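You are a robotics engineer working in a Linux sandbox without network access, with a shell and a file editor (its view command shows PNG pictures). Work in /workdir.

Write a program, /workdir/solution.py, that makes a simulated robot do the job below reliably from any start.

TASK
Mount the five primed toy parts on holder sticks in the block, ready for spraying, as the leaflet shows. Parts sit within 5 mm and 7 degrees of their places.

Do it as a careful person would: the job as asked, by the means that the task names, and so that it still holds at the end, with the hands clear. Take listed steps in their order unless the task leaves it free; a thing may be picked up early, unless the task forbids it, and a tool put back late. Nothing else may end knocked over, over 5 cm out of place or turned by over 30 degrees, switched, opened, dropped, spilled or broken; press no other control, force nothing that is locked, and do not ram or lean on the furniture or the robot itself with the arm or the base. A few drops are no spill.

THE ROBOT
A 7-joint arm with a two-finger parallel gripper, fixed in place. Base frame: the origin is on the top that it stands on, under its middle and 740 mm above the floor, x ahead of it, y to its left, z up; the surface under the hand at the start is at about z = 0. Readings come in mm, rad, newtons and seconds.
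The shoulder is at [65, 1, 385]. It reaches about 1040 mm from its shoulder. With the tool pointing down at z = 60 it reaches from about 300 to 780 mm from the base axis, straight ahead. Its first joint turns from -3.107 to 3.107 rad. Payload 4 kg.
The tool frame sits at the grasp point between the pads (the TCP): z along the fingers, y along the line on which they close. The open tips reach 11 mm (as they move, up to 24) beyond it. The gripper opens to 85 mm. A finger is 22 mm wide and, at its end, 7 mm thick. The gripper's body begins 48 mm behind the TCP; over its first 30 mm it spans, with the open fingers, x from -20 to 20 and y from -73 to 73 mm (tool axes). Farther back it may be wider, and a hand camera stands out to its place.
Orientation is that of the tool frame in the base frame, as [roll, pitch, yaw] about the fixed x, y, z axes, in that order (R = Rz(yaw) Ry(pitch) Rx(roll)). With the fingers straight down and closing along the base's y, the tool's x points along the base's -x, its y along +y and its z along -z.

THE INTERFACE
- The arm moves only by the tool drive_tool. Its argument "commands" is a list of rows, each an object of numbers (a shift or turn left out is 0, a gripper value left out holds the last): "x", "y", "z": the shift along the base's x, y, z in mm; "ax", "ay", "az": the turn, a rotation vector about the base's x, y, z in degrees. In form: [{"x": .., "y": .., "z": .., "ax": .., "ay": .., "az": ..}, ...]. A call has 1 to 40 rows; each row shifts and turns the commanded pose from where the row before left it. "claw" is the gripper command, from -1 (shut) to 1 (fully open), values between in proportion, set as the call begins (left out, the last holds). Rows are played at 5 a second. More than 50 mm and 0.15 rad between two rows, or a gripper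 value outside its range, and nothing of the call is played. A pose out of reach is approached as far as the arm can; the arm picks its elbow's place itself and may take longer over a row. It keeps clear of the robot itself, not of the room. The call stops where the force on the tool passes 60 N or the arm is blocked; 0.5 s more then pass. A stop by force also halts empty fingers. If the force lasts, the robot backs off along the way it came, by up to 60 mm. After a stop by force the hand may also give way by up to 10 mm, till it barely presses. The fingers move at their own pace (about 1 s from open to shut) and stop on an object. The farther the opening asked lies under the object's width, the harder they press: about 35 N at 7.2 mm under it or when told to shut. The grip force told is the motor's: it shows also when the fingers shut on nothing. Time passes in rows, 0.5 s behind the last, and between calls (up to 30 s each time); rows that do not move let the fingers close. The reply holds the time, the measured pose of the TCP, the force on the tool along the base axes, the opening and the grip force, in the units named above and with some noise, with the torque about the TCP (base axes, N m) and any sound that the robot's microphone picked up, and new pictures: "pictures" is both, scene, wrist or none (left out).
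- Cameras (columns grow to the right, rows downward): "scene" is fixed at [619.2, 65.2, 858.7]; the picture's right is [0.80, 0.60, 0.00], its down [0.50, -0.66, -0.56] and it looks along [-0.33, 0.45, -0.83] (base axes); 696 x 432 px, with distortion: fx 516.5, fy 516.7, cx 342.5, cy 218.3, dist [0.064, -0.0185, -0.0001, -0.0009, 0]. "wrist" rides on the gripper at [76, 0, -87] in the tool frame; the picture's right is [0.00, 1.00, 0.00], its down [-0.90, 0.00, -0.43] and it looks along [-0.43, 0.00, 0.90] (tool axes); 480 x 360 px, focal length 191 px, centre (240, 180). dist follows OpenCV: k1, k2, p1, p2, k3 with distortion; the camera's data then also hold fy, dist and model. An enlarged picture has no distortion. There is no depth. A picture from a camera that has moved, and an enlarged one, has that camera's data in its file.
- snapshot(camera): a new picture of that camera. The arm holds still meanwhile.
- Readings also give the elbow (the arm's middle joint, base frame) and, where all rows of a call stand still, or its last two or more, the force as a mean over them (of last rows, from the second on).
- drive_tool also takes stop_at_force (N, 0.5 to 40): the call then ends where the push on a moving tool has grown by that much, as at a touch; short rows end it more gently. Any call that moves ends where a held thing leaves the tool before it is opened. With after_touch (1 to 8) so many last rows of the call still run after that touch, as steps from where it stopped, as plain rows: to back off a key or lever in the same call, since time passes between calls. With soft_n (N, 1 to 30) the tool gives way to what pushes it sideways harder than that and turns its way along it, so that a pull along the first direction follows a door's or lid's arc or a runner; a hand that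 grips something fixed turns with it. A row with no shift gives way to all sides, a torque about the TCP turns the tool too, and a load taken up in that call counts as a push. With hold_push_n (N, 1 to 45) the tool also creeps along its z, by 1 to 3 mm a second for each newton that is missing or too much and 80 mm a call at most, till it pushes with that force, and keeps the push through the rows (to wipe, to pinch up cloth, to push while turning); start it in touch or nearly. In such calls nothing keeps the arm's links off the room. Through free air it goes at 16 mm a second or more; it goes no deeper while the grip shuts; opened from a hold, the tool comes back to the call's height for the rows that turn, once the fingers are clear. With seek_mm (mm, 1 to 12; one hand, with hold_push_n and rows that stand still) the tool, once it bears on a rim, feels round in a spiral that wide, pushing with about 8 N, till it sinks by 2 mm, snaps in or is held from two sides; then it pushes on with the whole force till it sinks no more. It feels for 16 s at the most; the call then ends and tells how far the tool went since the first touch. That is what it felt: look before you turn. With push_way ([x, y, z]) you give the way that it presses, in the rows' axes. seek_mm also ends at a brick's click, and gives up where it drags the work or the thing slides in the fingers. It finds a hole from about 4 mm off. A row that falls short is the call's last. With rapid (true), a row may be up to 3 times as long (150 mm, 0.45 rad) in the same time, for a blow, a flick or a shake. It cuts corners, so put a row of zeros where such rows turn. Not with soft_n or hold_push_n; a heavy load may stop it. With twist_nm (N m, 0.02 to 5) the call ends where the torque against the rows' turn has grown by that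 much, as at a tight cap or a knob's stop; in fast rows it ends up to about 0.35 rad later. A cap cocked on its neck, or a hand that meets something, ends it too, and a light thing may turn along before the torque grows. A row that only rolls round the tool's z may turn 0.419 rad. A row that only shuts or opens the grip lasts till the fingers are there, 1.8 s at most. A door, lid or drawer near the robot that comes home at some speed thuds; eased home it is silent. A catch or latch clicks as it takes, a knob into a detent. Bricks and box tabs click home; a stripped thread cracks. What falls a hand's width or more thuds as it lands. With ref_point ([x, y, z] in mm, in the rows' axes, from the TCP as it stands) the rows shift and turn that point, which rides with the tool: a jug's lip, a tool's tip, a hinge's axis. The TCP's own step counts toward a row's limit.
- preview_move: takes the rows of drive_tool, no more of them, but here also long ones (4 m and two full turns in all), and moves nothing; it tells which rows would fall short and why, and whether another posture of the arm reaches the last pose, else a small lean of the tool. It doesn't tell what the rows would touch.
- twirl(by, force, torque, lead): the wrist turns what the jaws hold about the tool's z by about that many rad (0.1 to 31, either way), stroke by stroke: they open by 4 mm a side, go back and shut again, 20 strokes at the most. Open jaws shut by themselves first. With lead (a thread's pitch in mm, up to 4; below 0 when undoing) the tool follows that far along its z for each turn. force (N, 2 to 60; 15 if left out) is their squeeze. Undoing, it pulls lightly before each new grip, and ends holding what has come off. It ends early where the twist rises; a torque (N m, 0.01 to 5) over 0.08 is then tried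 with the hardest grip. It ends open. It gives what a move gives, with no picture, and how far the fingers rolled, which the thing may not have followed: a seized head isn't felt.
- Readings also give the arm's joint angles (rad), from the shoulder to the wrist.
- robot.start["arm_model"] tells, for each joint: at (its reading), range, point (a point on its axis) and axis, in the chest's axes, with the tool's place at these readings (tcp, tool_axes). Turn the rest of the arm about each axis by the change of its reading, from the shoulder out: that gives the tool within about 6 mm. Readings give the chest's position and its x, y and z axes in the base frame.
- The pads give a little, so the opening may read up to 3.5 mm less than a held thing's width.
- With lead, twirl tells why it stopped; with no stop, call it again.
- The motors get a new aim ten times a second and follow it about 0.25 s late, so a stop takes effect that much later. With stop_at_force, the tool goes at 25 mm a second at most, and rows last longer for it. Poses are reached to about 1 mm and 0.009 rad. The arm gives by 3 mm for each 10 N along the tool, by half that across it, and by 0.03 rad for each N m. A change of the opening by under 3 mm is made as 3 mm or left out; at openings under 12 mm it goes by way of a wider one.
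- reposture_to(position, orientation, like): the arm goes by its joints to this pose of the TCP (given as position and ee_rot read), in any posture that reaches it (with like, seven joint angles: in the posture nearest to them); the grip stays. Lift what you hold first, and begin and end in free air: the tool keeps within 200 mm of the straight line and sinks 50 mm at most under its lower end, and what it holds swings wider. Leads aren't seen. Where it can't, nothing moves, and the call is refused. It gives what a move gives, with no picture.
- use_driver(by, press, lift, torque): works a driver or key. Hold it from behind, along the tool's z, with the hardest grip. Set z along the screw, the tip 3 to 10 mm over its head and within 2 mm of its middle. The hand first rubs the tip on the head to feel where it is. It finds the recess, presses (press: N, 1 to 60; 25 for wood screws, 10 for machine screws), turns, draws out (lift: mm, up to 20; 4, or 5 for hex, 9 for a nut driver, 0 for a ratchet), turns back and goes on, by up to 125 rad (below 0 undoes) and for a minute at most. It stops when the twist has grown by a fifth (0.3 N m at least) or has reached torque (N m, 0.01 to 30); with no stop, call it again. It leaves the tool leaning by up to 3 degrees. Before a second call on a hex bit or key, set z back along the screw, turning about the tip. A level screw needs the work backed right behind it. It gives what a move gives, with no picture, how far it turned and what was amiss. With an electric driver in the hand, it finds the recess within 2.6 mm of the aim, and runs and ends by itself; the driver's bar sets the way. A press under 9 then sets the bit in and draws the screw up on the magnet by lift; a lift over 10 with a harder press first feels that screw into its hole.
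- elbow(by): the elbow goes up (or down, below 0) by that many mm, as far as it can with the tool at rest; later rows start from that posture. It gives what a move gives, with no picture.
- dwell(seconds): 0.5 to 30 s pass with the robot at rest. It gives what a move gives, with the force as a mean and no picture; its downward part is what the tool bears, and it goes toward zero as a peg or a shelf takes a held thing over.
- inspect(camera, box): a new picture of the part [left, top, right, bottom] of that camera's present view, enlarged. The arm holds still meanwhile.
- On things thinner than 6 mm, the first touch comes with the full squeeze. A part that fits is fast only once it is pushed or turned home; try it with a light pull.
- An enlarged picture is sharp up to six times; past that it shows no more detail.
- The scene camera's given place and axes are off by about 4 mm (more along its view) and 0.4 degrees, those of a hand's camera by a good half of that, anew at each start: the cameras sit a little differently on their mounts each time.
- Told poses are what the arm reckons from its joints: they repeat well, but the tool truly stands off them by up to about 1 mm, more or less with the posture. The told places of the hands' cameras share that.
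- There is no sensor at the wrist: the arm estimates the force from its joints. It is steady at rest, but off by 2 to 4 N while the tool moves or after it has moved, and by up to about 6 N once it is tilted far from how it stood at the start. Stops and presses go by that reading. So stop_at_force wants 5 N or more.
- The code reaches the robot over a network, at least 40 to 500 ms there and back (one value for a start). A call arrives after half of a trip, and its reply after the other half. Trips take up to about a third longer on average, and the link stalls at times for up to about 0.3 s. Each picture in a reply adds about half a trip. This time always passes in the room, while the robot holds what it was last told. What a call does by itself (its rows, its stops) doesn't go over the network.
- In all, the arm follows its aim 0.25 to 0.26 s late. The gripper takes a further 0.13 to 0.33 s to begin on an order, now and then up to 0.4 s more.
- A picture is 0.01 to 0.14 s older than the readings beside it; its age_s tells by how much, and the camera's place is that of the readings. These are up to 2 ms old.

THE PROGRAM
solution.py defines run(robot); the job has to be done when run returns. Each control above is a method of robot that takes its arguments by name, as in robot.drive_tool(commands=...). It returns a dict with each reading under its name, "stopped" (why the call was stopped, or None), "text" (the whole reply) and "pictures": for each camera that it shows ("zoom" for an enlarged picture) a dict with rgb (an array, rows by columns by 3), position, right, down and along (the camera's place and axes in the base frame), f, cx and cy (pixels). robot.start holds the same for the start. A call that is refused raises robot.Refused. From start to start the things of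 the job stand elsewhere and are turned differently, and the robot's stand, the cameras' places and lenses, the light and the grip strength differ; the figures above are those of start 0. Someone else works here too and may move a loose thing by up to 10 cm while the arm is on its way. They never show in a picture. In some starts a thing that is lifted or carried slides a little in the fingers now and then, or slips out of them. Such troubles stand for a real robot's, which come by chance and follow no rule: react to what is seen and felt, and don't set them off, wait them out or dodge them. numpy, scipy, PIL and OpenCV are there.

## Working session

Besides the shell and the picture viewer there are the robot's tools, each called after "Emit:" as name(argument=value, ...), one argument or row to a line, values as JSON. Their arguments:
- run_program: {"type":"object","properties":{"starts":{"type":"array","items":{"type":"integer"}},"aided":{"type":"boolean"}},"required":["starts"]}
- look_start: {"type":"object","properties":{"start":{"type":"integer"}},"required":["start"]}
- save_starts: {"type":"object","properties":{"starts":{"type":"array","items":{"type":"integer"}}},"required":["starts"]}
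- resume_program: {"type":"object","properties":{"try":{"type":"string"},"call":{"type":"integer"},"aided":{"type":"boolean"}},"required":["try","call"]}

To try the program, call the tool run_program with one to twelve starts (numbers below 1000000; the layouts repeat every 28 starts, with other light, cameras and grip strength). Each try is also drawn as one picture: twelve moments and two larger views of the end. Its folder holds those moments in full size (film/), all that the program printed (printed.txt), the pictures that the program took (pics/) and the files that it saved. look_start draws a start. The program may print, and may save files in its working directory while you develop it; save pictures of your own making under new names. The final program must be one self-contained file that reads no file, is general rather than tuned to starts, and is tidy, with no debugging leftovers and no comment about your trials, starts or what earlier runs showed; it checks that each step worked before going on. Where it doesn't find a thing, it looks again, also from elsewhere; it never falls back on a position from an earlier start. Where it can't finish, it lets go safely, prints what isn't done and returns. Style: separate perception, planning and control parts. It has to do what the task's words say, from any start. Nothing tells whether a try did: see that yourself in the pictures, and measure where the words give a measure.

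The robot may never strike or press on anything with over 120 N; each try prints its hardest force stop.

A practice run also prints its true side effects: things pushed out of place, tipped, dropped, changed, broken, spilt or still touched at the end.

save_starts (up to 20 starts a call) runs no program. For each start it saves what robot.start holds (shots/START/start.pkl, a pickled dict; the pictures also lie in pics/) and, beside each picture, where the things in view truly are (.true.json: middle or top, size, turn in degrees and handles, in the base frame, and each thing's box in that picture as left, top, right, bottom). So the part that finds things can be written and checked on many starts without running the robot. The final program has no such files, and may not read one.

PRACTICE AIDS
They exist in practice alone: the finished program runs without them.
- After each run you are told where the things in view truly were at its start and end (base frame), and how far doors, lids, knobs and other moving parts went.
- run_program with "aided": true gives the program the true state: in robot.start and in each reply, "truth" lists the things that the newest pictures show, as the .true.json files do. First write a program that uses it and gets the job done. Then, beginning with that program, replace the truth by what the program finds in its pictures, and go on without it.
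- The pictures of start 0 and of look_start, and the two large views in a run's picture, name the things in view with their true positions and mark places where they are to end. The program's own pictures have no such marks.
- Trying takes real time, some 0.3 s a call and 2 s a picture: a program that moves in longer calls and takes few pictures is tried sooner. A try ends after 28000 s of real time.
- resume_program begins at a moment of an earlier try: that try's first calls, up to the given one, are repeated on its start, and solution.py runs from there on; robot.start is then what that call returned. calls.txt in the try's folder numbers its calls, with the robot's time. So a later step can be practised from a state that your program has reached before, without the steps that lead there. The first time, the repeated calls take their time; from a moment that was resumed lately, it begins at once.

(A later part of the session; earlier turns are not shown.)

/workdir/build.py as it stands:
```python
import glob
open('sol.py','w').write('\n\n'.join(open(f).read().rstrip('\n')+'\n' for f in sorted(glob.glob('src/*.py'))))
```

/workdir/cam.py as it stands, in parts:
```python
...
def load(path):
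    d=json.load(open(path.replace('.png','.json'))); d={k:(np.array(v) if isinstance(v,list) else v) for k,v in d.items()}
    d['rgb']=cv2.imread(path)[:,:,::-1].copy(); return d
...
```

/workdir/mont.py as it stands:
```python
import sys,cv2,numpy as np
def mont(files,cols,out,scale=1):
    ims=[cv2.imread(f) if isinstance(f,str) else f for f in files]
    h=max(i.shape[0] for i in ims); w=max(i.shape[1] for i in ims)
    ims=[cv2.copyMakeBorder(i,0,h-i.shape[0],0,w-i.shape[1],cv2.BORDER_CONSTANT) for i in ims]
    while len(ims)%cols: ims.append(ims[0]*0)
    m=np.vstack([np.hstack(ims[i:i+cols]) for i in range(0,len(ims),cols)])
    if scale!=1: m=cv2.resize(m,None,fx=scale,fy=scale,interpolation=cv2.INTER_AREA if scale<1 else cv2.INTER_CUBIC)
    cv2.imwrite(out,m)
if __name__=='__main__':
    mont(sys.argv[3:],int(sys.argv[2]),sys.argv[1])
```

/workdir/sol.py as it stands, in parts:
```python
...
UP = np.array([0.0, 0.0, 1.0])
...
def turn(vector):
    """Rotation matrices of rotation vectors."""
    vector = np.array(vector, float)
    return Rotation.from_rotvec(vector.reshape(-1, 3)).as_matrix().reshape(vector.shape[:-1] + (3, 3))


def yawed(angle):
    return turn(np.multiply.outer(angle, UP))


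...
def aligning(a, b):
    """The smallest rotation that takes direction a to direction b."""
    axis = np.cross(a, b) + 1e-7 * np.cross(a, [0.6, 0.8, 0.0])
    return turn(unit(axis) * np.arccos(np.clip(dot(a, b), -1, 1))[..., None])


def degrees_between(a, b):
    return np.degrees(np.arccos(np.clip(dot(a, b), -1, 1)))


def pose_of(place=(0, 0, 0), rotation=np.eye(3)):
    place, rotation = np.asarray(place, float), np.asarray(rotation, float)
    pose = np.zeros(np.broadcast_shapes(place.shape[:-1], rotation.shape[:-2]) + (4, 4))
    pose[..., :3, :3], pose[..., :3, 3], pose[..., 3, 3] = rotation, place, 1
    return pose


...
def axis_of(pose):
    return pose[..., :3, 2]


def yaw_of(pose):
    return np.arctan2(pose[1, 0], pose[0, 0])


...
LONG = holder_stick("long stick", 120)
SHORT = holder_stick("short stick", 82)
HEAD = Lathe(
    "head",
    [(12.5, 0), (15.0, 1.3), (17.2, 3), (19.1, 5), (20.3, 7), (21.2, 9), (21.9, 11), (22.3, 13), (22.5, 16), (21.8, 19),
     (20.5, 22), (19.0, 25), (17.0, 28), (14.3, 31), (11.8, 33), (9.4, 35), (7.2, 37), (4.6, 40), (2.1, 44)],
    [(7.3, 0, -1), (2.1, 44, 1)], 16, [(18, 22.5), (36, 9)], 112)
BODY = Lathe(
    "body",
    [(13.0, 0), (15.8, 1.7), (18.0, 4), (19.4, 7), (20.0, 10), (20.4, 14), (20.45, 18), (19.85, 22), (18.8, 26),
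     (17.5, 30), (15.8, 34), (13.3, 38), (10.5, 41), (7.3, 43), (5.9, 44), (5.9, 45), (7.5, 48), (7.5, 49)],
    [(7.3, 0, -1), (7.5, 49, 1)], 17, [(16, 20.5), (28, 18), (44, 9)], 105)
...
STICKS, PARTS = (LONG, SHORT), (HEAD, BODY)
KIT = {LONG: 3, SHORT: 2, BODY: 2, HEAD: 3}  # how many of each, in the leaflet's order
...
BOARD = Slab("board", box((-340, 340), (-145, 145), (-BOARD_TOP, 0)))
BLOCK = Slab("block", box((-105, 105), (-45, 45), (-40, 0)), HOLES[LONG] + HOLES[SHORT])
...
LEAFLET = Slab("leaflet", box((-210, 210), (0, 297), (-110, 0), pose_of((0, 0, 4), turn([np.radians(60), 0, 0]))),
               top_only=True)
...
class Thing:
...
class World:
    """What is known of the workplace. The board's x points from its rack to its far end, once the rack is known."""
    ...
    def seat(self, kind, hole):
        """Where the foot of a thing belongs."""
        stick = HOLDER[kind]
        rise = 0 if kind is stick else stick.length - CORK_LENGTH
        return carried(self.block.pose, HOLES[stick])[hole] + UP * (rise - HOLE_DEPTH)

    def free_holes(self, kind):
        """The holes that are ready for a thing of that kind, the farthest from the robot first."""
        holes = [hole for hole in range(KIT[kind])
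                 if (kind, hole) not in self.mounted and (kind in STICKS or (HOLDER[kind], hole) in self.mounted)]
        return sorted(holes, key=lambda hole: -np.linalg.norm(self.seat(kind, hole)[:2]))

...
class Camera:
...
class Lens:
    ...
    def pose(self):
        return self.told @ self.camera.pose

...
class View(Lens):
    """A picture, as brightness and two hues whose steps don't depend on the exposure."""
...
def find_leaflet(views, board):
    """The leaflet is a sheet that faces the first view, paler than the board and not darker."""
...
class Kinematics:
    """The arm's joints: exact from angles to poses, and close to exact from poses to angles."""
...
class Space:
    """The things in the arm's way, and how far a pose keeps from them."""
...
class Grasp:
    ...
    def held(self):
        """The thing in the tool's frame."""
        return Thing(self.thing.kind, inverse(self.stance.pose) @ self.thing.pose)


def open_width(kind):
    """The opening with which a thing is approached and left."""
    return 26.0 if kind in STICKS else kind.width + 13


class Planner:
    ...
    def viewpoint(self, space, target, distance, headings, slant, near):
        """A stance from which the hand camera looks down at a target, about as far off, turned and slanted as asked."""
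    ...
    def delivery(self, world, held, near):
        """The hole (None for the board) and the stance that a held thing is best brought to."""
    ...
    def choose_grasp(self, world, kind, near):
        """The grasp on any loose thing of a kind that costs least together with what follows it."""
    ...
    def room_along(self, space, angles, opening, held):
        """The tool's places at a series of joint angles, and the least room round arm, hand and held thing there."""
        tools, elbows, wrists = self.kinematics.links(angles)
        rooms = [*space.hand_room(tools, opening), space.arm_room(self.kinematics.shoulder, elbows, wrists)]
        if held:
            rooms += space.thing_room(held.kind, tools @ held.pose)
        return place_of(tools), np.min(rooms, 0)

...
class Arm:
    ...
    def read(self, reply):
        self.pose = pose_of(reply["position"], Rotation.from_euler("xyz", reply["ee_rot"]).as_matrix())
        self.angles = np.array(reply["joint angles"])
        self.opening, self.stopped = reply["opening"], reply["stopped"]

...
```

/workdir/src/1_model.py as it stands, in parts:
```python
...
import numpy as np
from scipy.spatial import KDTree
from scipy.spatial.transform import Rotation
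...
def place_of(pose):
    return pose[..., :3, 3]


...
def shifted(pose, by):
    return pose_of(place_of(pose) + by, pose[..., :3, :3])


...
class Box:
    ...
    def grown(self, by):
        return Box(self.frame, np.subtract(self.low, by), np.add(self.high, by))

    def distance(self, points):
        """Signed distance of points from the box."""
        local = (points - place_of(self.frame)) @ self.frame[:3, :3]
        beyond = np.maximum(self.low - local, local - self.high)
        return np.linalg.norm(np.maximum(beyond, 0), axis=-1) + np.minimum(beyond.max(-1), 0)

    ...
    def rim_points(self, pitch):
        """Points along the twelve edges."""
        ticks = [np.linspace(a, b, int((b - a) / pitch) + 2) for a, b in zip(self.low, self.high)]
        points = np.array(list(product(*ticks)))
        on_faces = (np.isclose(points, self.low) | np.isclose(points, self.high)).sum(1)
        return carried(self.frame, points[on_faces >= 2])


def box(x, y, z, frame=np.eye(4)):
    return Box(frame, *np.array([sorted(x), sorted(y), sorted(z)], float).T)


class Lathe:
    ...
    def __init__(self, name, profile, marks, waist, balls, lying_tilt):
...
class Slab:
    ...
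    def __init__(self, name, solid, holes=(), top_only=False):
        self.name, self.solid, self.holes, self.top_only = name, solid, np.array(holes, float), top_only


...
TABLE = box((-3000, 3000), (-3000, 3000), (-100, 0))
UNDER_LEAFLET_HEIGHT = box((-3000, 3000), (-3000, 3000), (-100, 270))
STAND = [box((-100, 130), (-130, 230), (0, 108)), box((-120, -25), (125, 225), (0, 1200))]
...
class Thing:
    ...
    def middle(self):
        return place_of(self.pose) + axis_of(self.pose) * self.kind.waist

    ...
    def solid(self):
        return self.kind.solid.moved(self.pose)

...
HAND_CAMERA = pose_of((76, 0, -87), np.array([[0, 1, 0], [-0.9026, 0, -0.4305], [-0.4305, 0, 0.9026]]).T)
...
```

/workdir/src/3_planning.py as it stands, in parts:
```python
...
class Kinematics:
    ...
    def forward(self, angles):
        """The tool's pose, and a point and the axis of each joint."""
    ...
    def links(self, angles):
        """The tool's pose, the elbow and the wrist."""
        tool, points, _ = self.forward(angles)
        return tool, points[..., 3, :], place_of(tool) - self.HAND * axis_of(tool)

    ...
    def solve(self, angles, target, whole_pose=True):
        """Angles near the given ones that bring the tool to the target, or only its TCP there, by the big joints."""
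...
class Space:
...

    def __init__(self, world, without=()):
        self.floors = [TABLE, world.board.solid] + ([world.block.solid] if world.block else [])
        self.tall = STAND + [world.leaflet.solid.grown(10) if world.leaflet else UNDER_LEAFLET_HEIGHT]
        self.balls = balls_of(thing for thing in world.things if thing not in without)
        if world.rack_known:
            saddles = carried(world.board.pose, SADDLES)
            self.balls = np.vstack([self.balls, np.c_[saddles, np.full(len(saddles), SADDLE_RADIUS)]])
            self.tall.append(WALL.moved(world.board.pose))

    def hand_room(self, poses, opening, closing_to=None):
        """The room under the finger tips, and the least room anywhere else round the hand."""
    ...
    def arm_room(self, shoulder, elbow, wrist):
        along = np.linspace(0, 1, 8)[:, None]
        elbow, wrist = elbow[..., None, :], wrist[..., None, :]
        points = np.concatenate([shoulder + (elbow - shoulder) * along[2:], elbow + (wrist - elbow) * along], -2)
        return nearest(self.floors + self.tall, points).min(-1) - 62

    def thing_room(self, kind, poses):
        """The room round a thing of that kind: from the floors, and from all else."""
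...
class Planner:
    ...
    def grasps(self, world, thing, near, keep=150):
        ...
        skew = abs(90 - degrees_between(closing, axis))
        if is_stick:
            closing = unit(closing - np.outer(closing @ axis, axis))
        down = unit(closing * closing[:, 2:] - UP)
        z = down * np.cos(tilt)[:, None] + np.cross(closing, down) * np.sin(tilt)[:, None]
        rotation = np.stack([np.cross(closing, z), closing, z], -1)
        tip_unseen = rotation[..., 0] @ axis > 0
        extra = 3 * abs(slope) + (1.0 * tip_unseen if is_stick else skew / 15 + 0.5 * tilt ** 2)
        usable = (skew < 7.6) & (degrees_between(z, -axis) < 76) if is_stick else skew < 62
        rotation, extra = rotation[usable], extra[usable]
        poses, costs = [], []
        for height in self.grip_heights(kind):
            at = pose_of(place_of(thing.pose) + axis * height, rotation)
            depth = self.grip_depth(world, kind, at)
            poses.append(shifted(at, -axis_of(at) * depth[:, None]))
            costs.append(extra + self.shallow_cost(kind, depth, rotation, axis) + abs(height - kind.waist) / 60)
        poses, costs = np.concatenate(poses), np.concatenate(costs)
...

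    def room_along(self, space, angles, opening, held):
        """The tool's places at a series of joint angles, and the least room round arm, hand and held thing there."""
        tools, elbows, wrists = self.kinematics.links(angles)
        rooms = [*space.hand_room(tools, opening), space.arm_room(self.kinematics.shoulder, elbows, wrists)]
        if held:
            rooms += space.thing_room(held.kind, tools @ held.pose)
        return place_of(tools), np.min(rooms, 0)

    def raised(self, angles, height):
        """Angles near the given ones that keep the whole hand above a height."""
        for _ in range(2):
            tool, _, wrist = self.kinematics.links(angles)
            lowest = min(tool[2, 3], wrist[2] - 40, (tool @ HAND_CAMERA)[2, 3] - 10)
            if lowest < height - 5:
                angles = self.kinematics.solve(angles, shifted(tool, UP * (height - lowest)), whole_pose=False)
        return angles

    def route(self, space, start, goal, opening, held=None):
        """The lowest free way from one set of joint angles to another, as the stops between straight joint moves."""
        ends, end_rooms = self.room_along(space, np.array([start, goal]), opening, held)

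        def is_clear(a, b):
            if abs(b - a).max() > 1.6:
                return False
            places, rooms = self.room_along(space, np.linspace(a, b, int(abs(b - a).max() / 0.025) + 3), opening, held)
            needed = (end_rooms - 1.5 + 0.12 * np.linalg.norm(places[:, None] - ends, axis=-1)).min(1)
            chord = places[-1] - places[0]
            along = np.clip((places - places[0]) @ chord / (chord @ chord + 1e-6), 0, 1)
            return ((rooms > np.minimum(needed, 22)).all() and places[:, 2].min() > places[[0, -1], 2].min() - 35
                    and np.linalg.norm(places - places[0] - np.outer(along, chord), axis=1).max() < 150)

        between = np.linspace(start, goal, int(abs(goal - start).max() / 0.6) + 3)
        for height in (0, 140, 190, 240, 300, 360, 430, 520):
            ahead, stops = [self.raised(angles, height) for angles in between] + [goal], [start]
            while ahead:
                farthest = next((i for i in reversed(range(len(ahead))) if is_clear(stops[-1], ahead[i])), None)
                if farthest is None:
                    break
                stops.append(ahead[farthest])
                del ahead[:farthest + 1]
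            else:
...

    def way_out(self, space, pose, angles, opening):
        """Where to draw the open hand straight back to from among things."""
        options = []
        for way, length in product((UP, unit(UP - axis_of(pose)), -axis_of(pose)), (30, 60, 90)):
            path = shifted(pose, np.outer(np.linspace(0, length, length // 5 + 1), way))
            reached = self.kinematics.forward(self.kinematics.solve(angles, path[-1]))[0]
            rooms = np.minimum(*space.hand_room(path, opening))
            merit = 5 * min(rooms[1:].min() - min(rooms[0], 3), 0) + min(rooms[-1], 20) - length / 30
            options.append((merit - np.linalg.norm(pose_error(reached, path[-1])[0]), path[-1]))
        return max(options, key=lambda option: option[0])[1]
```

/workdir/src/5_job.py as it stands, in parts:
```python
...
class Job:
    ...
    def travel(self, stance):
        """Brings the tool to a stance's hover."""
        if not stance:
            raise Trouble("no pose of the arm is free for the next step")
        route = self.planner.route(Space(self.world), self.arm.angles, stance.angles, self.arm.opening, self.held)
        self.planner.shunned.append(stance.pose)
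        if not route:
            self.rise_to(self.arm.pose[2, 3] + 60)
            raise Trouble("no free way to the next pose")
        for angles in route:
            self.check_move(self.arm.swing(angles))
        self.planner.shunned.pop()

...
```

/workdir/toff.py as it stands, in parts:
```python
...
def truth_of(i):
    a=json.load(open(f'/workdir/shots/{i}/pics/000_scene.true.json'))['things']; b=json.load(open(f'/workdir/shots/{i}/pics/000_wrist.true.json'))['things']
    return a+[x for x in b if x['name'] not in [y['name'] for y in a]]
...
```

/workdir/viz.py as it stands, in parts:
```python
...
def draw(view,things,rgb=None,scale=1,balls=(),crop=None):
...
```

```bash
cd /workdir; sleep 20; tail -5 my/plan_a.txt; python3 - <<'EOF'
from toff import *
for i in (3,24,0,12,13):
    print(i)
    for x in truth_of(i): print('  ',x['name'],x['centre'],x['size'],x.get('yaw'),x.get('tilt'), np.hypot(*x['centre'][:2]).round())
EOF
python3 mont.py my/m.png 2 shots/3/pics/000_scene.png shots/24/pics/000_scene.png shots/0/pics/000_scene.png shots/12/pics/000_scene.png
```

```text
9 17s L0:1.3+1.0(30/60) L1:1.2+0.6(45/45) L2:2.9+0.5(65/25) S0:1.1+1.6(35/55) S1:2.6+1.2(65/25) B0:0.1+0.5(10/10) B1:0.4+1.0(10/10) H0:0.3+0.6(20/20) H1:0.2+0.9(0/0) H2:0.4+0.2(10/10)
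10 28s L2:0.7+1.0(40/50) L1:1.1+0.8(45/45) L0:0.9+1.0(45/45) S1:2.4+1.0(65/25) S0:1.7+2.5(50/40) B1:0.3+0.8(30/30) B0:0.8+0.6(0/0) H2:0.1+0.1(0/0) H1:0.4+0.5(20/20) H0:0.9+1.0(30/30)
11 22s L2:1.0+0.9(35/55) L1:0.7+0.7(40/50) L0:1.0+0.7(45/45) S1:2.1+1.4(30/60) S0:2.3+0.9(35/55) B1:0.4+0.8(30/30) B0:0.3+1.0(30/30) H2:0.7+0.2(10/10) H1:0.4+0.8(20/20) H0:0.8+0.5(30/30)
12 18s L0:1.9+1.9(15/75) L1:2.9+2.0(15/75) L2:5.5+2.0(17/75) NOR1 S0:2.7+2.7(20/70) S1:2.8+3.4(15/75) B0:0.4+0.7(20/20) B1:0.5+0.9(30/30) H0:0.3+0.3(20/20) H1:0.4+1.1(20/20) H2:1.7+3.9(50/83) NOR2
13 17s L2:1.3+0.8(35/55) L1:1.2+0.7(45/45) L0:3.2+0.6(70/20) S1:1.7+1.0(50/40) S0:2.8+1.0(65/25) B1:0.3+0.5(20/20) B0:1.2+1.1(40/40) H2:0.6+0.2(20/20) H1:0.6+0.6(10/10) H0:1.2+1.4(40/40)
3
   stick block [504.0, -43.0, 32.0] [210.0, 90.0, 40.0] 94.0 0 506.0
   long holder stick [767.0, -78.0, 25.0] [18.0, 18.0, 120.0] -135.0 90 771.0
   long holder stick [699.0, -146.0, 25.0] [18.0, 18.0, 120.0] -135.0 90 714.0
   long holder stick [632.0, -214.0, 25.0] [18.0, 18.0, 120.0] -135.0 90 667.0
   short holder stick [720.0, -99.0, 25.0] [18.0, 18.0, 82.0] -135.0 90 727.0
   short holder stick [652.0, -167.0, 25.0] [18.0, 18.0, 82.0] -135.0 90 673.0
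   primed toy head [515.0, 234.0, 34.0] [45.0, 45.0, 44.0] 168.0 0 566.0
   primed toy head [368.0, 291.0, 34.0] [45.0, 45.0, 44.0] -31.0 0 469.0
   primed toy head [617.0, 98.0, 34.0] [45.0, 45.0, 44.0] 159.0 0 625.0
   primed toy body [301.0, 181.0, 37.0] [41.0, 41.0, 49.0] -20.0 0 351.0
   primed toy body [377.0, 398.0, 17.0] [41.0, 41.0, 49.0] -114.0 105 548.0
   work board [548.0, 0.0, 12.0] [680.0, 290.0, 24.0] 135.0 0 548.0
24
   stick block [304.0, 493.0, 32.0] [210.0, 90.0, 40.0] 74.0 0 579.0
   long holder stick [487.0, 302.0, 25.0] [18.0, 18.0, 120.0] 180.0 90 573.0
   long holder stick [391.0, 302.0, 25.0] [18.0, 18.0, 120.0] 180.0 90 494.0
   long holder stick [295.0, 302.0, 25.0] [18.0, 18.0, 120.0] 180.0 90 422.0
   short holder stick [439.0, 321.0, 25.0] [18.0, 18.0, 82.0] 180.0 90 544.0
   short holder stick [343.0, 321.0, 25.0] [18.0, 18.0, 82.0] 180.0 90 470.0
   primed toy head [442.0, 601.0, 34.0] [45.0, 45.0, 44.0] 130.0 0 746.0
   primed toy head [300.0, 660.0, 34.0] [45.0, 45.0, 44.0] -11.0 0 725.0
   primed toy head [246.0, 748.0, 34.0] [45.0, 45.0, 44.0] -3.0 0 787.0
   primed toy body [525.0, 620.0, 37.0] [41.0, 41.0, 49.0] -180.0 0 812.0
   primed toy body [479.0, 496.0, 37.0] [41.0, 41.0, 49.0] 17.0 0 690.0
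   work board [387.0, 512.0, 12.0] [680.0, 290.0, 24.0] 90.0 0 642.0
0
   stick block [275.0, 505.0, 32.0] [210.0, 90.0, 40.0] -90.0 0 575.0
   long holder stick [387.0, 252.0, 25.0] [18.0, 18.0, 120.0] 180.0 90 462.0
   long holder stick [291.0, 252.0, 25.0] [18.0, 18.0, 120.0] 180.0 90 385.0
   long holder stick [195.0, 252.0, 25.0] [18.0, 18.0, 120.0] 180.0 90 319.0
   short holder stick [339.0, 271.0, 25.0] [18.0, 18.0, 82.0] 180.0 90 434.0
   short holder stick [243.0, 271.0, 25.0] [18.0, 18.0, 82.0] 180.0 90 364.0
   primed toy head [417.0, 368.0, 34.0] [45.0, 45.0, 44.0] 37.0 0 556.0
   primed toy head [200.0, 697.0, 34.0] [45.0, 45.0, 44.0] -168.0 0 725.0
   primed toy head [152.0, 553.0, 34.0] [45.0, 45.0, 44.0] -158.0 0 574.0
   primed toy body [380.0, 582.0, 37.0] [41.0, 41.0, 49.0] 163.0 0 695.0
   primed toy body [375.0, 479.0, 37.0] [41.0, 41.0, 49.0] -21.0 0 608.0
   spraying stand leaflet [-22.0, 452.0, 133.0] [420.0, 193.0, 265.0] 90.0 0 453.0
   work board [287.0, 462.0, 12.0] [680.0, 290.0, 24.0] 90.0 0 544.0
12
   stick block [394.0, -41.0, 32.0] [210.0, 90.0, 40.0] 149.0 0 396.0
   long holder stick [712.0, -159.0, 25.0] [18.0, 18.0, 120.0] -133.0 90 730.0
   long holder stick [647.0, -230.0, 25.0] [18.0, 18.0, 120.0] -133.0 90 687.0
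   long holder stick [582.0, -300.0, 25.0] [18.0, 18.0, 120.0] -133.0 90 655.0
   short holder stick [666.0, -182.0, 25.0] [18.0, 18.0, 82.0] -133.0 90 690.0
   short holder stick [601.0, -252.0, 25.0] [18.0, 18.0, 82.0] -133.0 90 652.0
   primed toy head [493.0, 94.0, 34.0] [45.0, 45.0, 44.0] 83.0 0 502.0
   primed toy head [219.0, 207.0, 16.0] [45.0, 45.0, 44.0] 87.0 132 301.0
   primed toy head [568.0, 18.0, 34.0] [45.0, 45.0, 44.0] -176.0 0 568.0
   primed toy body [272.0, 70.0, 37.0] [41.0, 41.0, 49.0] -3.0 0 281.0
   primed toy body [372.0, 203.0, 37.0] [41.0, 41.0, 49.0] -14.0 0 424.0
   work board [490.0, -90.0, 12.0] [680.0, 290.0, 24.0] 137.0 0 498.0
   spraying stand leaflet [272.0, -314.0, 133.0] [420.0, 193.0, 265.0] 140.0 0 415.0
13
   stick block [311.0, 438.0, 32.0] [210.0, 90.0, 40.0] 89.0 0 537.0
   long holder stick [436.0, 225.0, 25.0] [18.0, 18.0, 120.0] 179.0 90 491.0
   long holder stick [340.0, 228.0, 25.0] [18.0, 18.0, 120.0] 179.0 90 409.0
   long holder stick [244.0, 230.0, 25.0] [18.0, 18.0, 120.0] 179.0 90 335.0
   short holder stick [389.0, 246.0, 25.0] [18.0, 18.0, 82.0] 179.0 90 460.0
   short holder stick [293.0, 248.0, 25.0] [18.0, 18.0, 82.0] 179.0 90 384.0
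   primed toy head [397.0, 409.0, 34.0] [45.0, 45.0, 44.0] 169.0 0 570.0
   primed toy head [454.0, 771.0, 34.0] [45.0, 45.0, 44.0] 42.0 0 895.0
   primed toy head [369.0, 648.0, 34.0] [45.0, 45.0, 44.0] 88.0 0 746.0
   primed toy body [371.0, 775.0, 37.0] [41.0, 41.0, 49.0] 45.0 0 859.0
   primed toy body [446.0, 530.0, 37.0] [41.0, 41.0, 49.0] 120.0 0 693.0
   spraying stand leaflet [34.0, 500.0, 133.0] [420.0, 193.0, 265.0] 78.0 0 501.0
   work board [341.0, 438.0, 12.0] [680.0, 290.0, 24.0] 89.0 0 555.0
```

View /workdir/my/m.png

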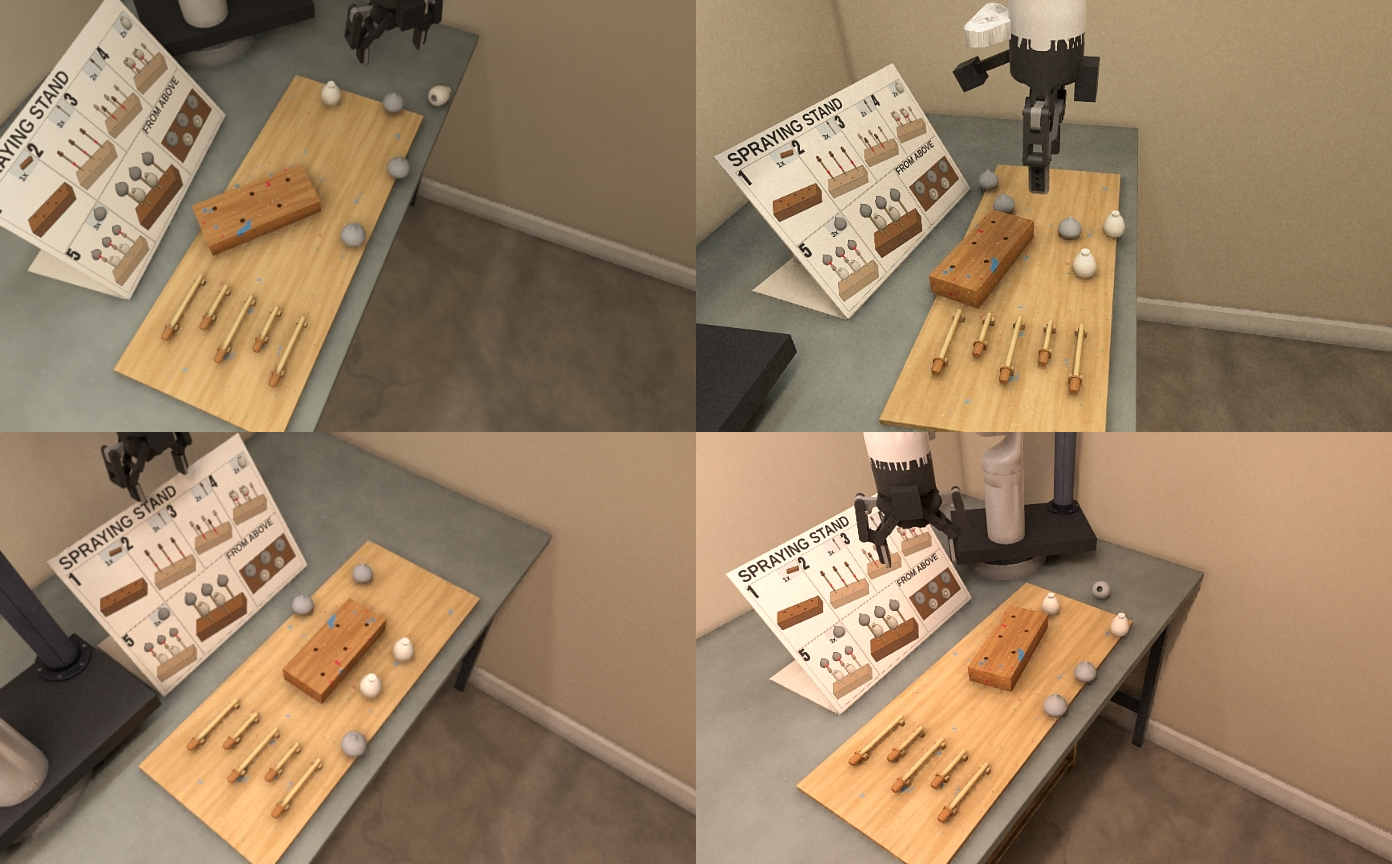

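```bash
cd /workdir; cat > toff.py <<'EOF'
import json,pickle,time,sys,numpy as np
from sol import *
np.set_printoptions(precision=2,suppress=True,linewidth=170)
NAMES={'long holder stick':LONG,'short holder stick':SHORT,'primed toy head':HEAD,'primed toy body':BODY}
def truth_of(i):
    a=json.load(open(f'/workdir/shots/{i}/pics/000_scene.true.json'))['things']; b=json.load(open(f'/workdir/shots/{i}/pics/000_wrist.true.json'))['things']
    return a+[x for x in b if x['name'] not in [y['name'] for y in a]]
def world_of(t,s=None):
    g=lambda n:[x for x in t if n in x['name']]
    L=sorted(g('long'),key=lambda x:0); ya=np.radians(L[0]['yaw']-90); d=np.array([np.cos(ya),np.sin(ya),0])
    c=np.mean([x['centre'] for x in L],0)+210*d; c[2]=12
    w=World(Thing(BOARD,pose_of(c,yawed(ya))))
    w.rack_known=True
    b=g('block')[0]; w.block=Thing(BLOCK,pose_of(np.add(b['centre'],[0,0,20]),yawed(np.radians(b['yaw']))))
    if g('leaflet'):
        l=g('leaflet')[0]; R=yawed(np.radians(l['yaw'])); w.leaflet=Thing(LEAFLET,pose_of(np.array(l['centre'])*[1,1,0]-R[:,1]*96.5,R))
    else:
        w.leaflet=find_leaflet([View(s['pictures']['scene'],Camera('scene'))],w.board)
    for x in t:
        k=NAMES.get(x['name'])
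        if k in STICKS:
            w.loose.append(Thing(k,pose_of(np.array(x['centre'])+d*k.length/2,aligning(UP,-d))))
        elif k:
            ax=UP if not x['tilt'] else yawed(np.radians(x['yaw']))@turn([0,np.radians(x['tilt']),0])@UP
            w.loose.append(Thing(k,pose_of(np.array(x['centre'])-ax*k.length/2,aligning(UP,ax))))
    return w
def simulate(i,w=None,dump=True):
    s=pickle.load(open(f'/workdir/shots/{i}/start.pkl','rb')); K=Kinematics(s); P=Planner(K,s['pictures']['scene']['position']); w=w or world_of(truth_of(i),s); q=np.array(s['joint angles'])
    t0=time.time(); out=[]
    q=P.viewpoint(Space(w),w.board.middle,450,yaw_of(w.board.pose)+np.array([0,np.pi]),0,q).angles
    def route(tag,*a):
        r=P.route(Space(w),*a)
        if not r:
            out.append(tag)
            if dump: print(tag,i,a[0],a[1],P.room_along(Space(w),np.array(a[:2]),a[2],a[3] if len(a)>3 else None))
        return r
    for trip in range(16):
        at={t.kind for t in w.loose}; kind=next((k for k in KIT if k in at and w.free_holes(k)),None)
        if not kind: break
        g=P.choose_grasp(w,kind,q)
        if not g:
            out.append(f'{kind.name[0].upper()}-NOGRASP'); w.loose.remove(next(t for t in w.loose if t.kind is kind)); continue
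        route('NOR1',q,g.stance.angles,open_width(kind))
        w.loose.remove(g.thing); held=g.held
        hole,st=P.delivery(w,held,g.stance.angles)
        route('NOR2',g.stance.angles,st.angles,kind.width,held)
        out.append(f"{kind.name[0].upper()}{hole if hole is not None else 'SET'}:{g.stance.cost:.1f}+{st.cost:.1f}({degrees_between(axis_of(g.stance.pose),-UP):.0f}/{degrees_between(axis_of(st.pose),-UP):.0f})")
        q=st.angles
        if hole is None: w.loose.append(Thing(kind,st.pose@held.pose))
        else: w.mounted[kind,hole]=Thing(kind,pose_of(w.seat(kind,hole)))
    print(i,f'{time.time()-t0:.0f}s',' '.join(out),flush=True)
if __name__=='__main__':
  for i in map(int,sys.argv[1:]): simulate(i)
EOF
export OMP_NUM_THREADS=1 OPENBLAS_NUM_THREADS=1; python3 toff.py 0 3 12 24
```

```text
NOR1 0 [ 1.45  0.76 -0.    1.85  0.86  0.56  1.12] [ 1.07  1.17 -0.    0.89  0.    1.08  1.55] (array([[242.56, 468.37, 135.8 ],
       [378.82, 582.7 ,  93.4 ]]), array([21.95, 22.49]))
0 19s L0:1.2+1.0(30/60) L1:2.7+0.6(60/30) L2:7.1+0.6(66/25) S0:1.7+1.3(50/40) S1:4.2+1.1(65/25) NOR1 B0:0.4+0.2(0/0) B1:0.4+1.0(30/30) H0:0.4+0.5(20/20) H1:0.4+0.8(0/0) H2:0.2+0.3(10/10)
NOR1 3 [ 0.73  1.29  0.    2.3  -1.4  -1.36 -0.46] [-0.35  1.34  0.    0.55 -0.15  1.58 -0.42] (array([[ 470.7 ,  -32.68,  136.96],
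       [ 651.69, -164.86,   95.82]]), array([ 3.45, 41.55]))
3 16s L0:1.4+2.0(15/75) L1:3.7+1.9(15/75) L-NOGRASP NOR1 S0:3.1+4.4(20/70) S1:4.2+3.2(17/75) B0:0.5+0.9(10/10) B1:0.6+1.5(30/75) H0:0.3+0.2(10/10) H1:0.2+1.0(0/0)
NOR1 12 [ 0.64  1.22  0.    1.83 -2.28 -1.37  0.07] [-0.34  1.38 -0.    0.41 -0.23  1.54 -0.36] (array([[ 383.19,  -43.68,  137.21],
       [ 707.77, -156.79,   98.06]]), array([ 3.47, 42.18]))
12 16s L0:1.9+1.9(15/75) L1:2.9+2.0(15/75) NOR1 L2:5.5+2.0(17/75) S0:2.7+2.7(20/70) S1:2.8+3.4(15/75) B0:0.4+0.7(20/20) B1:0.5+0.9(30/30) H0:0.3+0.3(20/20) H1:0.4+1.1(20/20) H2:3.2+3.0(50/86)
24 16s L2:0.9+0.9(30/60) L1:0.7+0.9(35/55) L0:1.4+1.3(25/65) S1:1.5+1.3(50/40) S0:1.6+1.0(50/40) B1:0.3+0.2(30/30) B0:0.5+0.4(30/30) H2:0.7+0.4(10/10) H1:0.5+0.6(10/10) H-NOGRASP
```

```bash
cd /workdir; export OMP_NUM_THREADS=1 OPENBLAS_NUM_THREADS=1; cat > my/d1.py <<'EOF'
import sys; sys.path.insert(0,'/workdir')
from toff import *
import viz,cv2
ims=[]
for i in range(28):
    s=pickle.load(open(f'/workdir/shots/{i}/start.pkl','rb')); t=truth_of(i); w=world_of(t,s)
    has=any('leaflet' in x['name'] for x in t)
    d=[round(float(w.leaflet.solid.distance(th.middle))) for th in w.loose]
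    print(i,has,w.leaflet.middle.round(),min(d),np.round(w.block.solid.distance(np.array([th.middle for th in w.loose])).min()), np.round(w.leaflet.solid.distance(w.block.solid.rim_points(20)).min()))
    if not has:
        v=View(s['pictures']['scene'],Camera('scene')); ims.append(viz.draw(v,[w.leaflet,w.board]))
viz.mont(ims,3,'/workdir/my/m.png')
EOF
python3 my/d1.py
```

```text
0 True [ 74. 452.   0.] 81 55.0 156.0
1 False [251. 590.   3.] 142 65.0 94.0
2 False [257. 592.   6.] 52 56.0 98.0
3 False [ 410. -172.    1.] 109 82.0 52.0
4 True [173. 403.   0.] 85 49.0 97.0
5 True [193. 570.   0.] 157 70.0 84.0
6 True [ 406. -153.    0.] 137 70.0 100.0
7 True [222. 383.   0.] 123 54.0 45.0
8 False [494. 182.   3.] 123 81.0 41.0
9 True [121. 430.   0.] 108 57.0 238.0
10 True [217. 356.   0.] 80 46.0 131.0
11 True [237. 484.   0.] 108 71.0 106.0
12 True [ 334. -240.    0.] 119 57.0 130.0
13 True [128. 480.   0.] 171 41.0 123.0
14 True [198. 444.   0.] 60 51.0 107.0
15 False [-176.    7.   -1.] 153 63.0 180.0
16 True [187. 487.   0.] 66 54.0 107.0
17 True [194. 456.   0.] 85 55.0 112.0
18 True [228. 372.   0.] 85 59.0 210.0
19 True [407. 275.   0.] 74 69.0 156.0
20 True [ 91. 453.   0.] 58 54.0 111.0
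21 False [-75. 346.  -2.] 134 57.0 174.0
22 True [182. 507.   0.] 83 50.0 117.0
23 True [547. 260.   0.] 72 43.0 119.0
24 False [163. 543.  -2.] 45 55.0 98.0
25 True [168. 450.   0.] 109 80.0 56.0
26 False [118. 444.  -1.] 187 53.0 156.0
27 True [403. 163.   0.] 92 69.0 145.0
```

View /workdir/my/m.png

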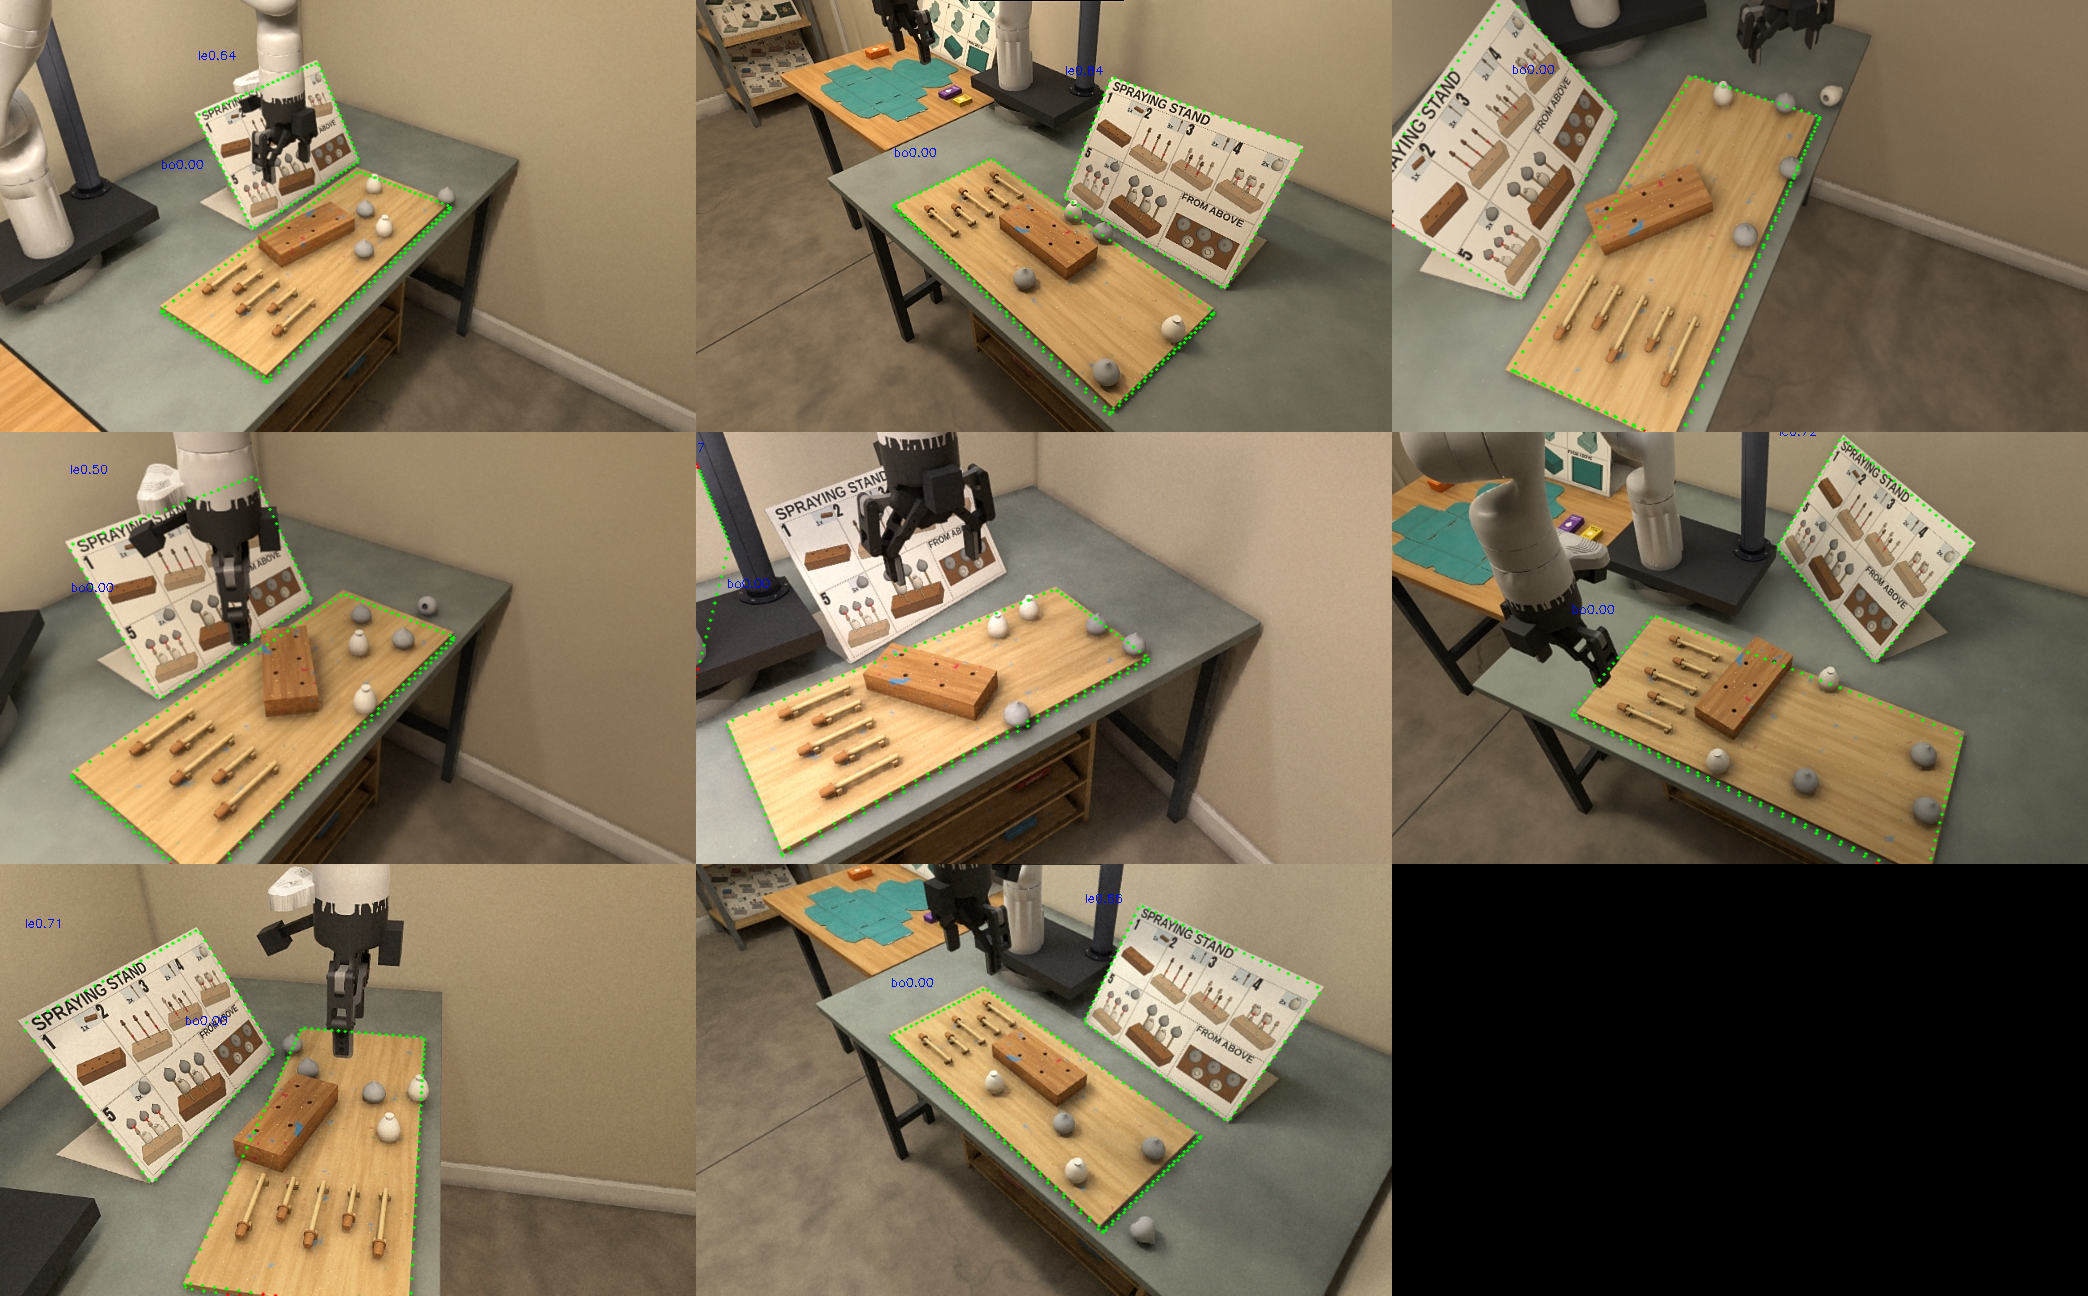

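```bash
cd /workdir; python3 - <<'EOF'
import re
def sub(path,a,b,n=1):
    s=open(path).read(); assert s.count(a)>=1,(path,a); open(path,'w').write(s.replace(a,b) if n==0 else s.replace(a,b,n))
P='src/3_planning.py'
s=open(P).read()
i=s.index('    def room_along('); j=s.index('    def way_out(')
s=s[:i]+'''    def room_along(self, space, angles, opening, held):
        """The tool's places at a series of joint angles, and the least room round arm, hand and held thing there."""
        tools, elbows, wrists = self.kinematics.links(angles)
        rooms = [*space.hand_room(tools, opening), space.arm_room(self.kinematics.shoulder, elbows, wrists)]
        if held:
            rooms += space.thing_room(held.kind, tools @ held.pose)
        return place_of(tools), np.min(rooms, 0)

    def raised(self, angles, height):
        """Angles near the given ones that keep the whole hand above a height."""
        for _ in range(2):
            tool, _, wrist = self.kinematics.links(angles)
            lowest = min(tool[2, 3], wrist[2] - 40, (tool @ HAND_CAMERA)[2, 3] - 10)
            if lowest < height - 5:
                angles = self.kinematics.solve(angles, shifted(tool, UP * (height - lowest)), whole_pose=False)
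        return angles

    def waypoints(self, start, goal):
        """The two ends of a way, and angles that it may lead through: over the ends, and at heights between them."""
        stops = [start, goal]
        for angles, rise in product((start, goal), (35, 90, 180)):
            stops.append(self.kinematics.solve(angles, shifted(self.kinematics.forward(angles)[0], UP * rise)))
        for angles in np.linspace(start, goal, int(abs(goal - start).max() / 0.6) + 3):
            for height in (0, 140, 190, 240, 300, 360, 430, 520):
                angles = self.raised(angles, height)
                if abs(np.array(stops) - angles).max(1).min() > 0.04:
                    stops.append(angles)
        return np.array(stops)

    def route(self, space, start, goal, opening, held=None):
        """The shortest free way from one set of joint angles to another, as the stops between straight joint moves."""
        stops = self.waypoints(start, goal)
        places, rooms = self.room_along(space, stops, opening, held)

        def needed_room(at):
            return np.minimum((rooms[:2] - 1.5 + 0.12 * np.linalg.norm(at[:, None] - places[:2], axis=-1)).min(1), 22)

        @lru_cache(maxsize=None)
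        def is_clear(i, j):
            steps = np.linspace(stops[i], stops[j], int(turns[i, j] / 0.025) + 3)
            at, room = self.room_along(space, steps, opening, held)
            chord = at[-1] - at[0]
            along = np.clip((at - at[0]) @ chord / (chord @ chord + 1e-6), 0, 1)
            return ((room > needed_room(at)).all() and at[:, 2].min() > at[[0, -1], 2].min() - 35
                    and np.linalg.norm(at - at[0] - np.outer(along, chord), axis=1).max() < 150)

        turns, free = abs(stops[:, None] - stops).max(-1), rooms > needed_room(places)
        costs = 0.3 + turns + np.linalg.norm(places[:, None] - places, axis=-1) / 300
        costs[(turns > 1.6) | ~np.outer(free, free)] = np.inf
        while True:
            distances, towards_goal = dijkstra(costs, indices=1, return_predecessors=True)
            if np.isinf(distances[0]):
                return None
            path = [0]
            while path[-1] != 1:
                path.append(towards_goal[path[-1]])
            blocked = next((leg for leg in zip(path, path[1:]) if not is_clear(*sorted(leg))), None)
            if not blocked:
                return list(stops[path[1:]])
            costs[blocked] = costs[blocked[::-1]] = np.inf

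'''+s[j:]
open(P,'w').write(s)
sub('src/1_model.py','from scipy.spatial import KDTree','from scipy.sparse.csgraph import dijkstra\nfrom scipy.spatial import KDTree')
sub('src/1_model.py','UNDER_LEAFLET_HEIGHT =','UNDER_PART_HEIGHT = box((-3000, 3000), (-3000, 3000), (-100, 60))\nUNDER_LEAFLET_HEIGHT =')
sub(P,'''    def __init__(self, world, without=()):
        self.floors = [TABLE, world.board.solid] + ([world.block.solid] if world.block else [])
        self.tall = STAND + [world.leaflet.solid.grown(10) if world.leaflet else UNDER_LEAFLET_HEIGHT]''',
'''    def __init__(self, world, without=(), ground=TABLE):
        self.floors = [ground, world.board.solid] + ([world.block.solid] if world.block else [])
        self.tall = STAND + [world.leaflet.solid.grown(4) if world.leaflet else UNDER_LEAFLET_HEIGHT]''')
sub(P,"usable = (skew < 7.6) & (degrees_between(z, -axis) < 76) if is_stick else skew < 62",
      "extra += is_stick * np.maximum(degrees_between(z, -axis) - 75, 0) / 10\n        usable = skew < (7.6 if is_stick else 62)")
sub('src/5_job.py',"route = self.planner.route(Space(self.world), self.arm.angles, stance.angles, self.arm.opening, self.held)",
 "space = Space(self.world, ground=UNDER_PART_HEIGHT)  # loose things may have been moved into the way\n        route = self.planner.route(space, self.arm.angles, stance.angles, self.arm.opening, self.held)")
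sub('toff.py','r=P.route(Space(w),*a)','r=P.route(Space(w,ground=UNDER_PART_HEIGHT),*a)')
EOF
python3 build.py; export OMP_NUM_THREADS=1 OPENBLAS_NUM_THREADS=1; (python3 toff.py 0 3 2 20 > my/plan_a.txt 2>&1 &); python3 toff.py 12 24 6 26; sleep 5; cat my/plan_a.txt
```

```text
12 42s L0:1.9+1.9(15/75) L1:2.9+2.0(15/75) L2:3.9+2.3(10/80) S0:2.7+2.7(20/70) S1:2.8+3.4(15/75) B0:0.4+0.7(20/20) B1:0.5+0.9(30/30) H0:0.3+0.3(20/20) H1:0.4+1.1(20/20) H2:3.2+3.0(50/86)
24 18s L2:0.9+0.9(30/60) L1:0.7+0.9(35/55) L0:1.4+1.3(25/65) S1:1.5+1.3(50/40) S0:1.6+1.0(50/40) B1:0.3+0.2(30/30) B0:0.5+0.4(30/30) H2:0.7+0.4(10/10) H1:0.5+0.6(10/10) H-NOGRASP
6 38s L0:1.1+1.2(25/65) L1:1.0+2.6(15/75) L2:2.8+2.6(17/75) S0:1.9+3.4(30/60) S1:2.0+4.0(25/65) B0:0.2+0.1(10/10) B1:0.2+1.0(10/10) H0:0.2+0.2(0/0) H1:0.3+0.3(10/10) H2:1.2+0.8(30/11)
26 15s L2:1.0+0.9(35/55) L1:1.0+0.9(40/50) L0:2.1+0.5(55/35) S1:1.6+1.3(45/45) S0:2.1+1.0(55/35) B1:0.2+0.1(10/10) B0:0.2+1.0(0/0) H2:0.2+0.1(10/10) H1:0.3+0.4(10/10) H0:1.8+1.6(50/64)
NOR1 0 [ 1.45  0.76 -0.    1.85  0.86  0.56  1.12] [ 1.07  1.17 -0.    0.89  0.    1.08  1.55] (array([[242.56, 468.37, 135.8 ],
       [378.82, 582.7 ,  93.4 ]]), array([21.95, 22.49]))
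0 31s L0:1.2+1.0(30/60) L1:2.7+0.6(60/30) L2:4.6+3.5(22/75) S0:1.8+1.4(45/45) S1:4.2+1.1(65/25) NOR1 B0:0.4+0.2(0/0) B1:0.4+1.0(30/30) H0:0.4+0.5(20/20) H1:0.4+0.8(0/0) H2:0.2+0.3(10/10)
3 43s L0:1.4+2.0(15/75) L1:2.9+2.2(10/80) L2:5.2+2.7(9/85) S0:3.1+4.4(20/70) S1:5.2+5.6(22/75) B0:0.8+0.9(20/20) B1:2.2+2.1(50/57) H0:0.2+0.5(10/10) H1:0.2+0.8(10/10) H2:0.2+0.3(10/10)
2 18s L2:1.0+0.8(35/55) L1:0.7+0.7(40/50) L0:0.9+1.2(25/65) S1:0.9+1.8(30/60) S0:1.4+1.7(35/55) B1:0.8+0.2(0/0) B0:0.8+1.2(40/40) H2:0.4+0.1(0/0) H1:0.3+0.4(0/0) H0:1.7+0.9(50/50)
```

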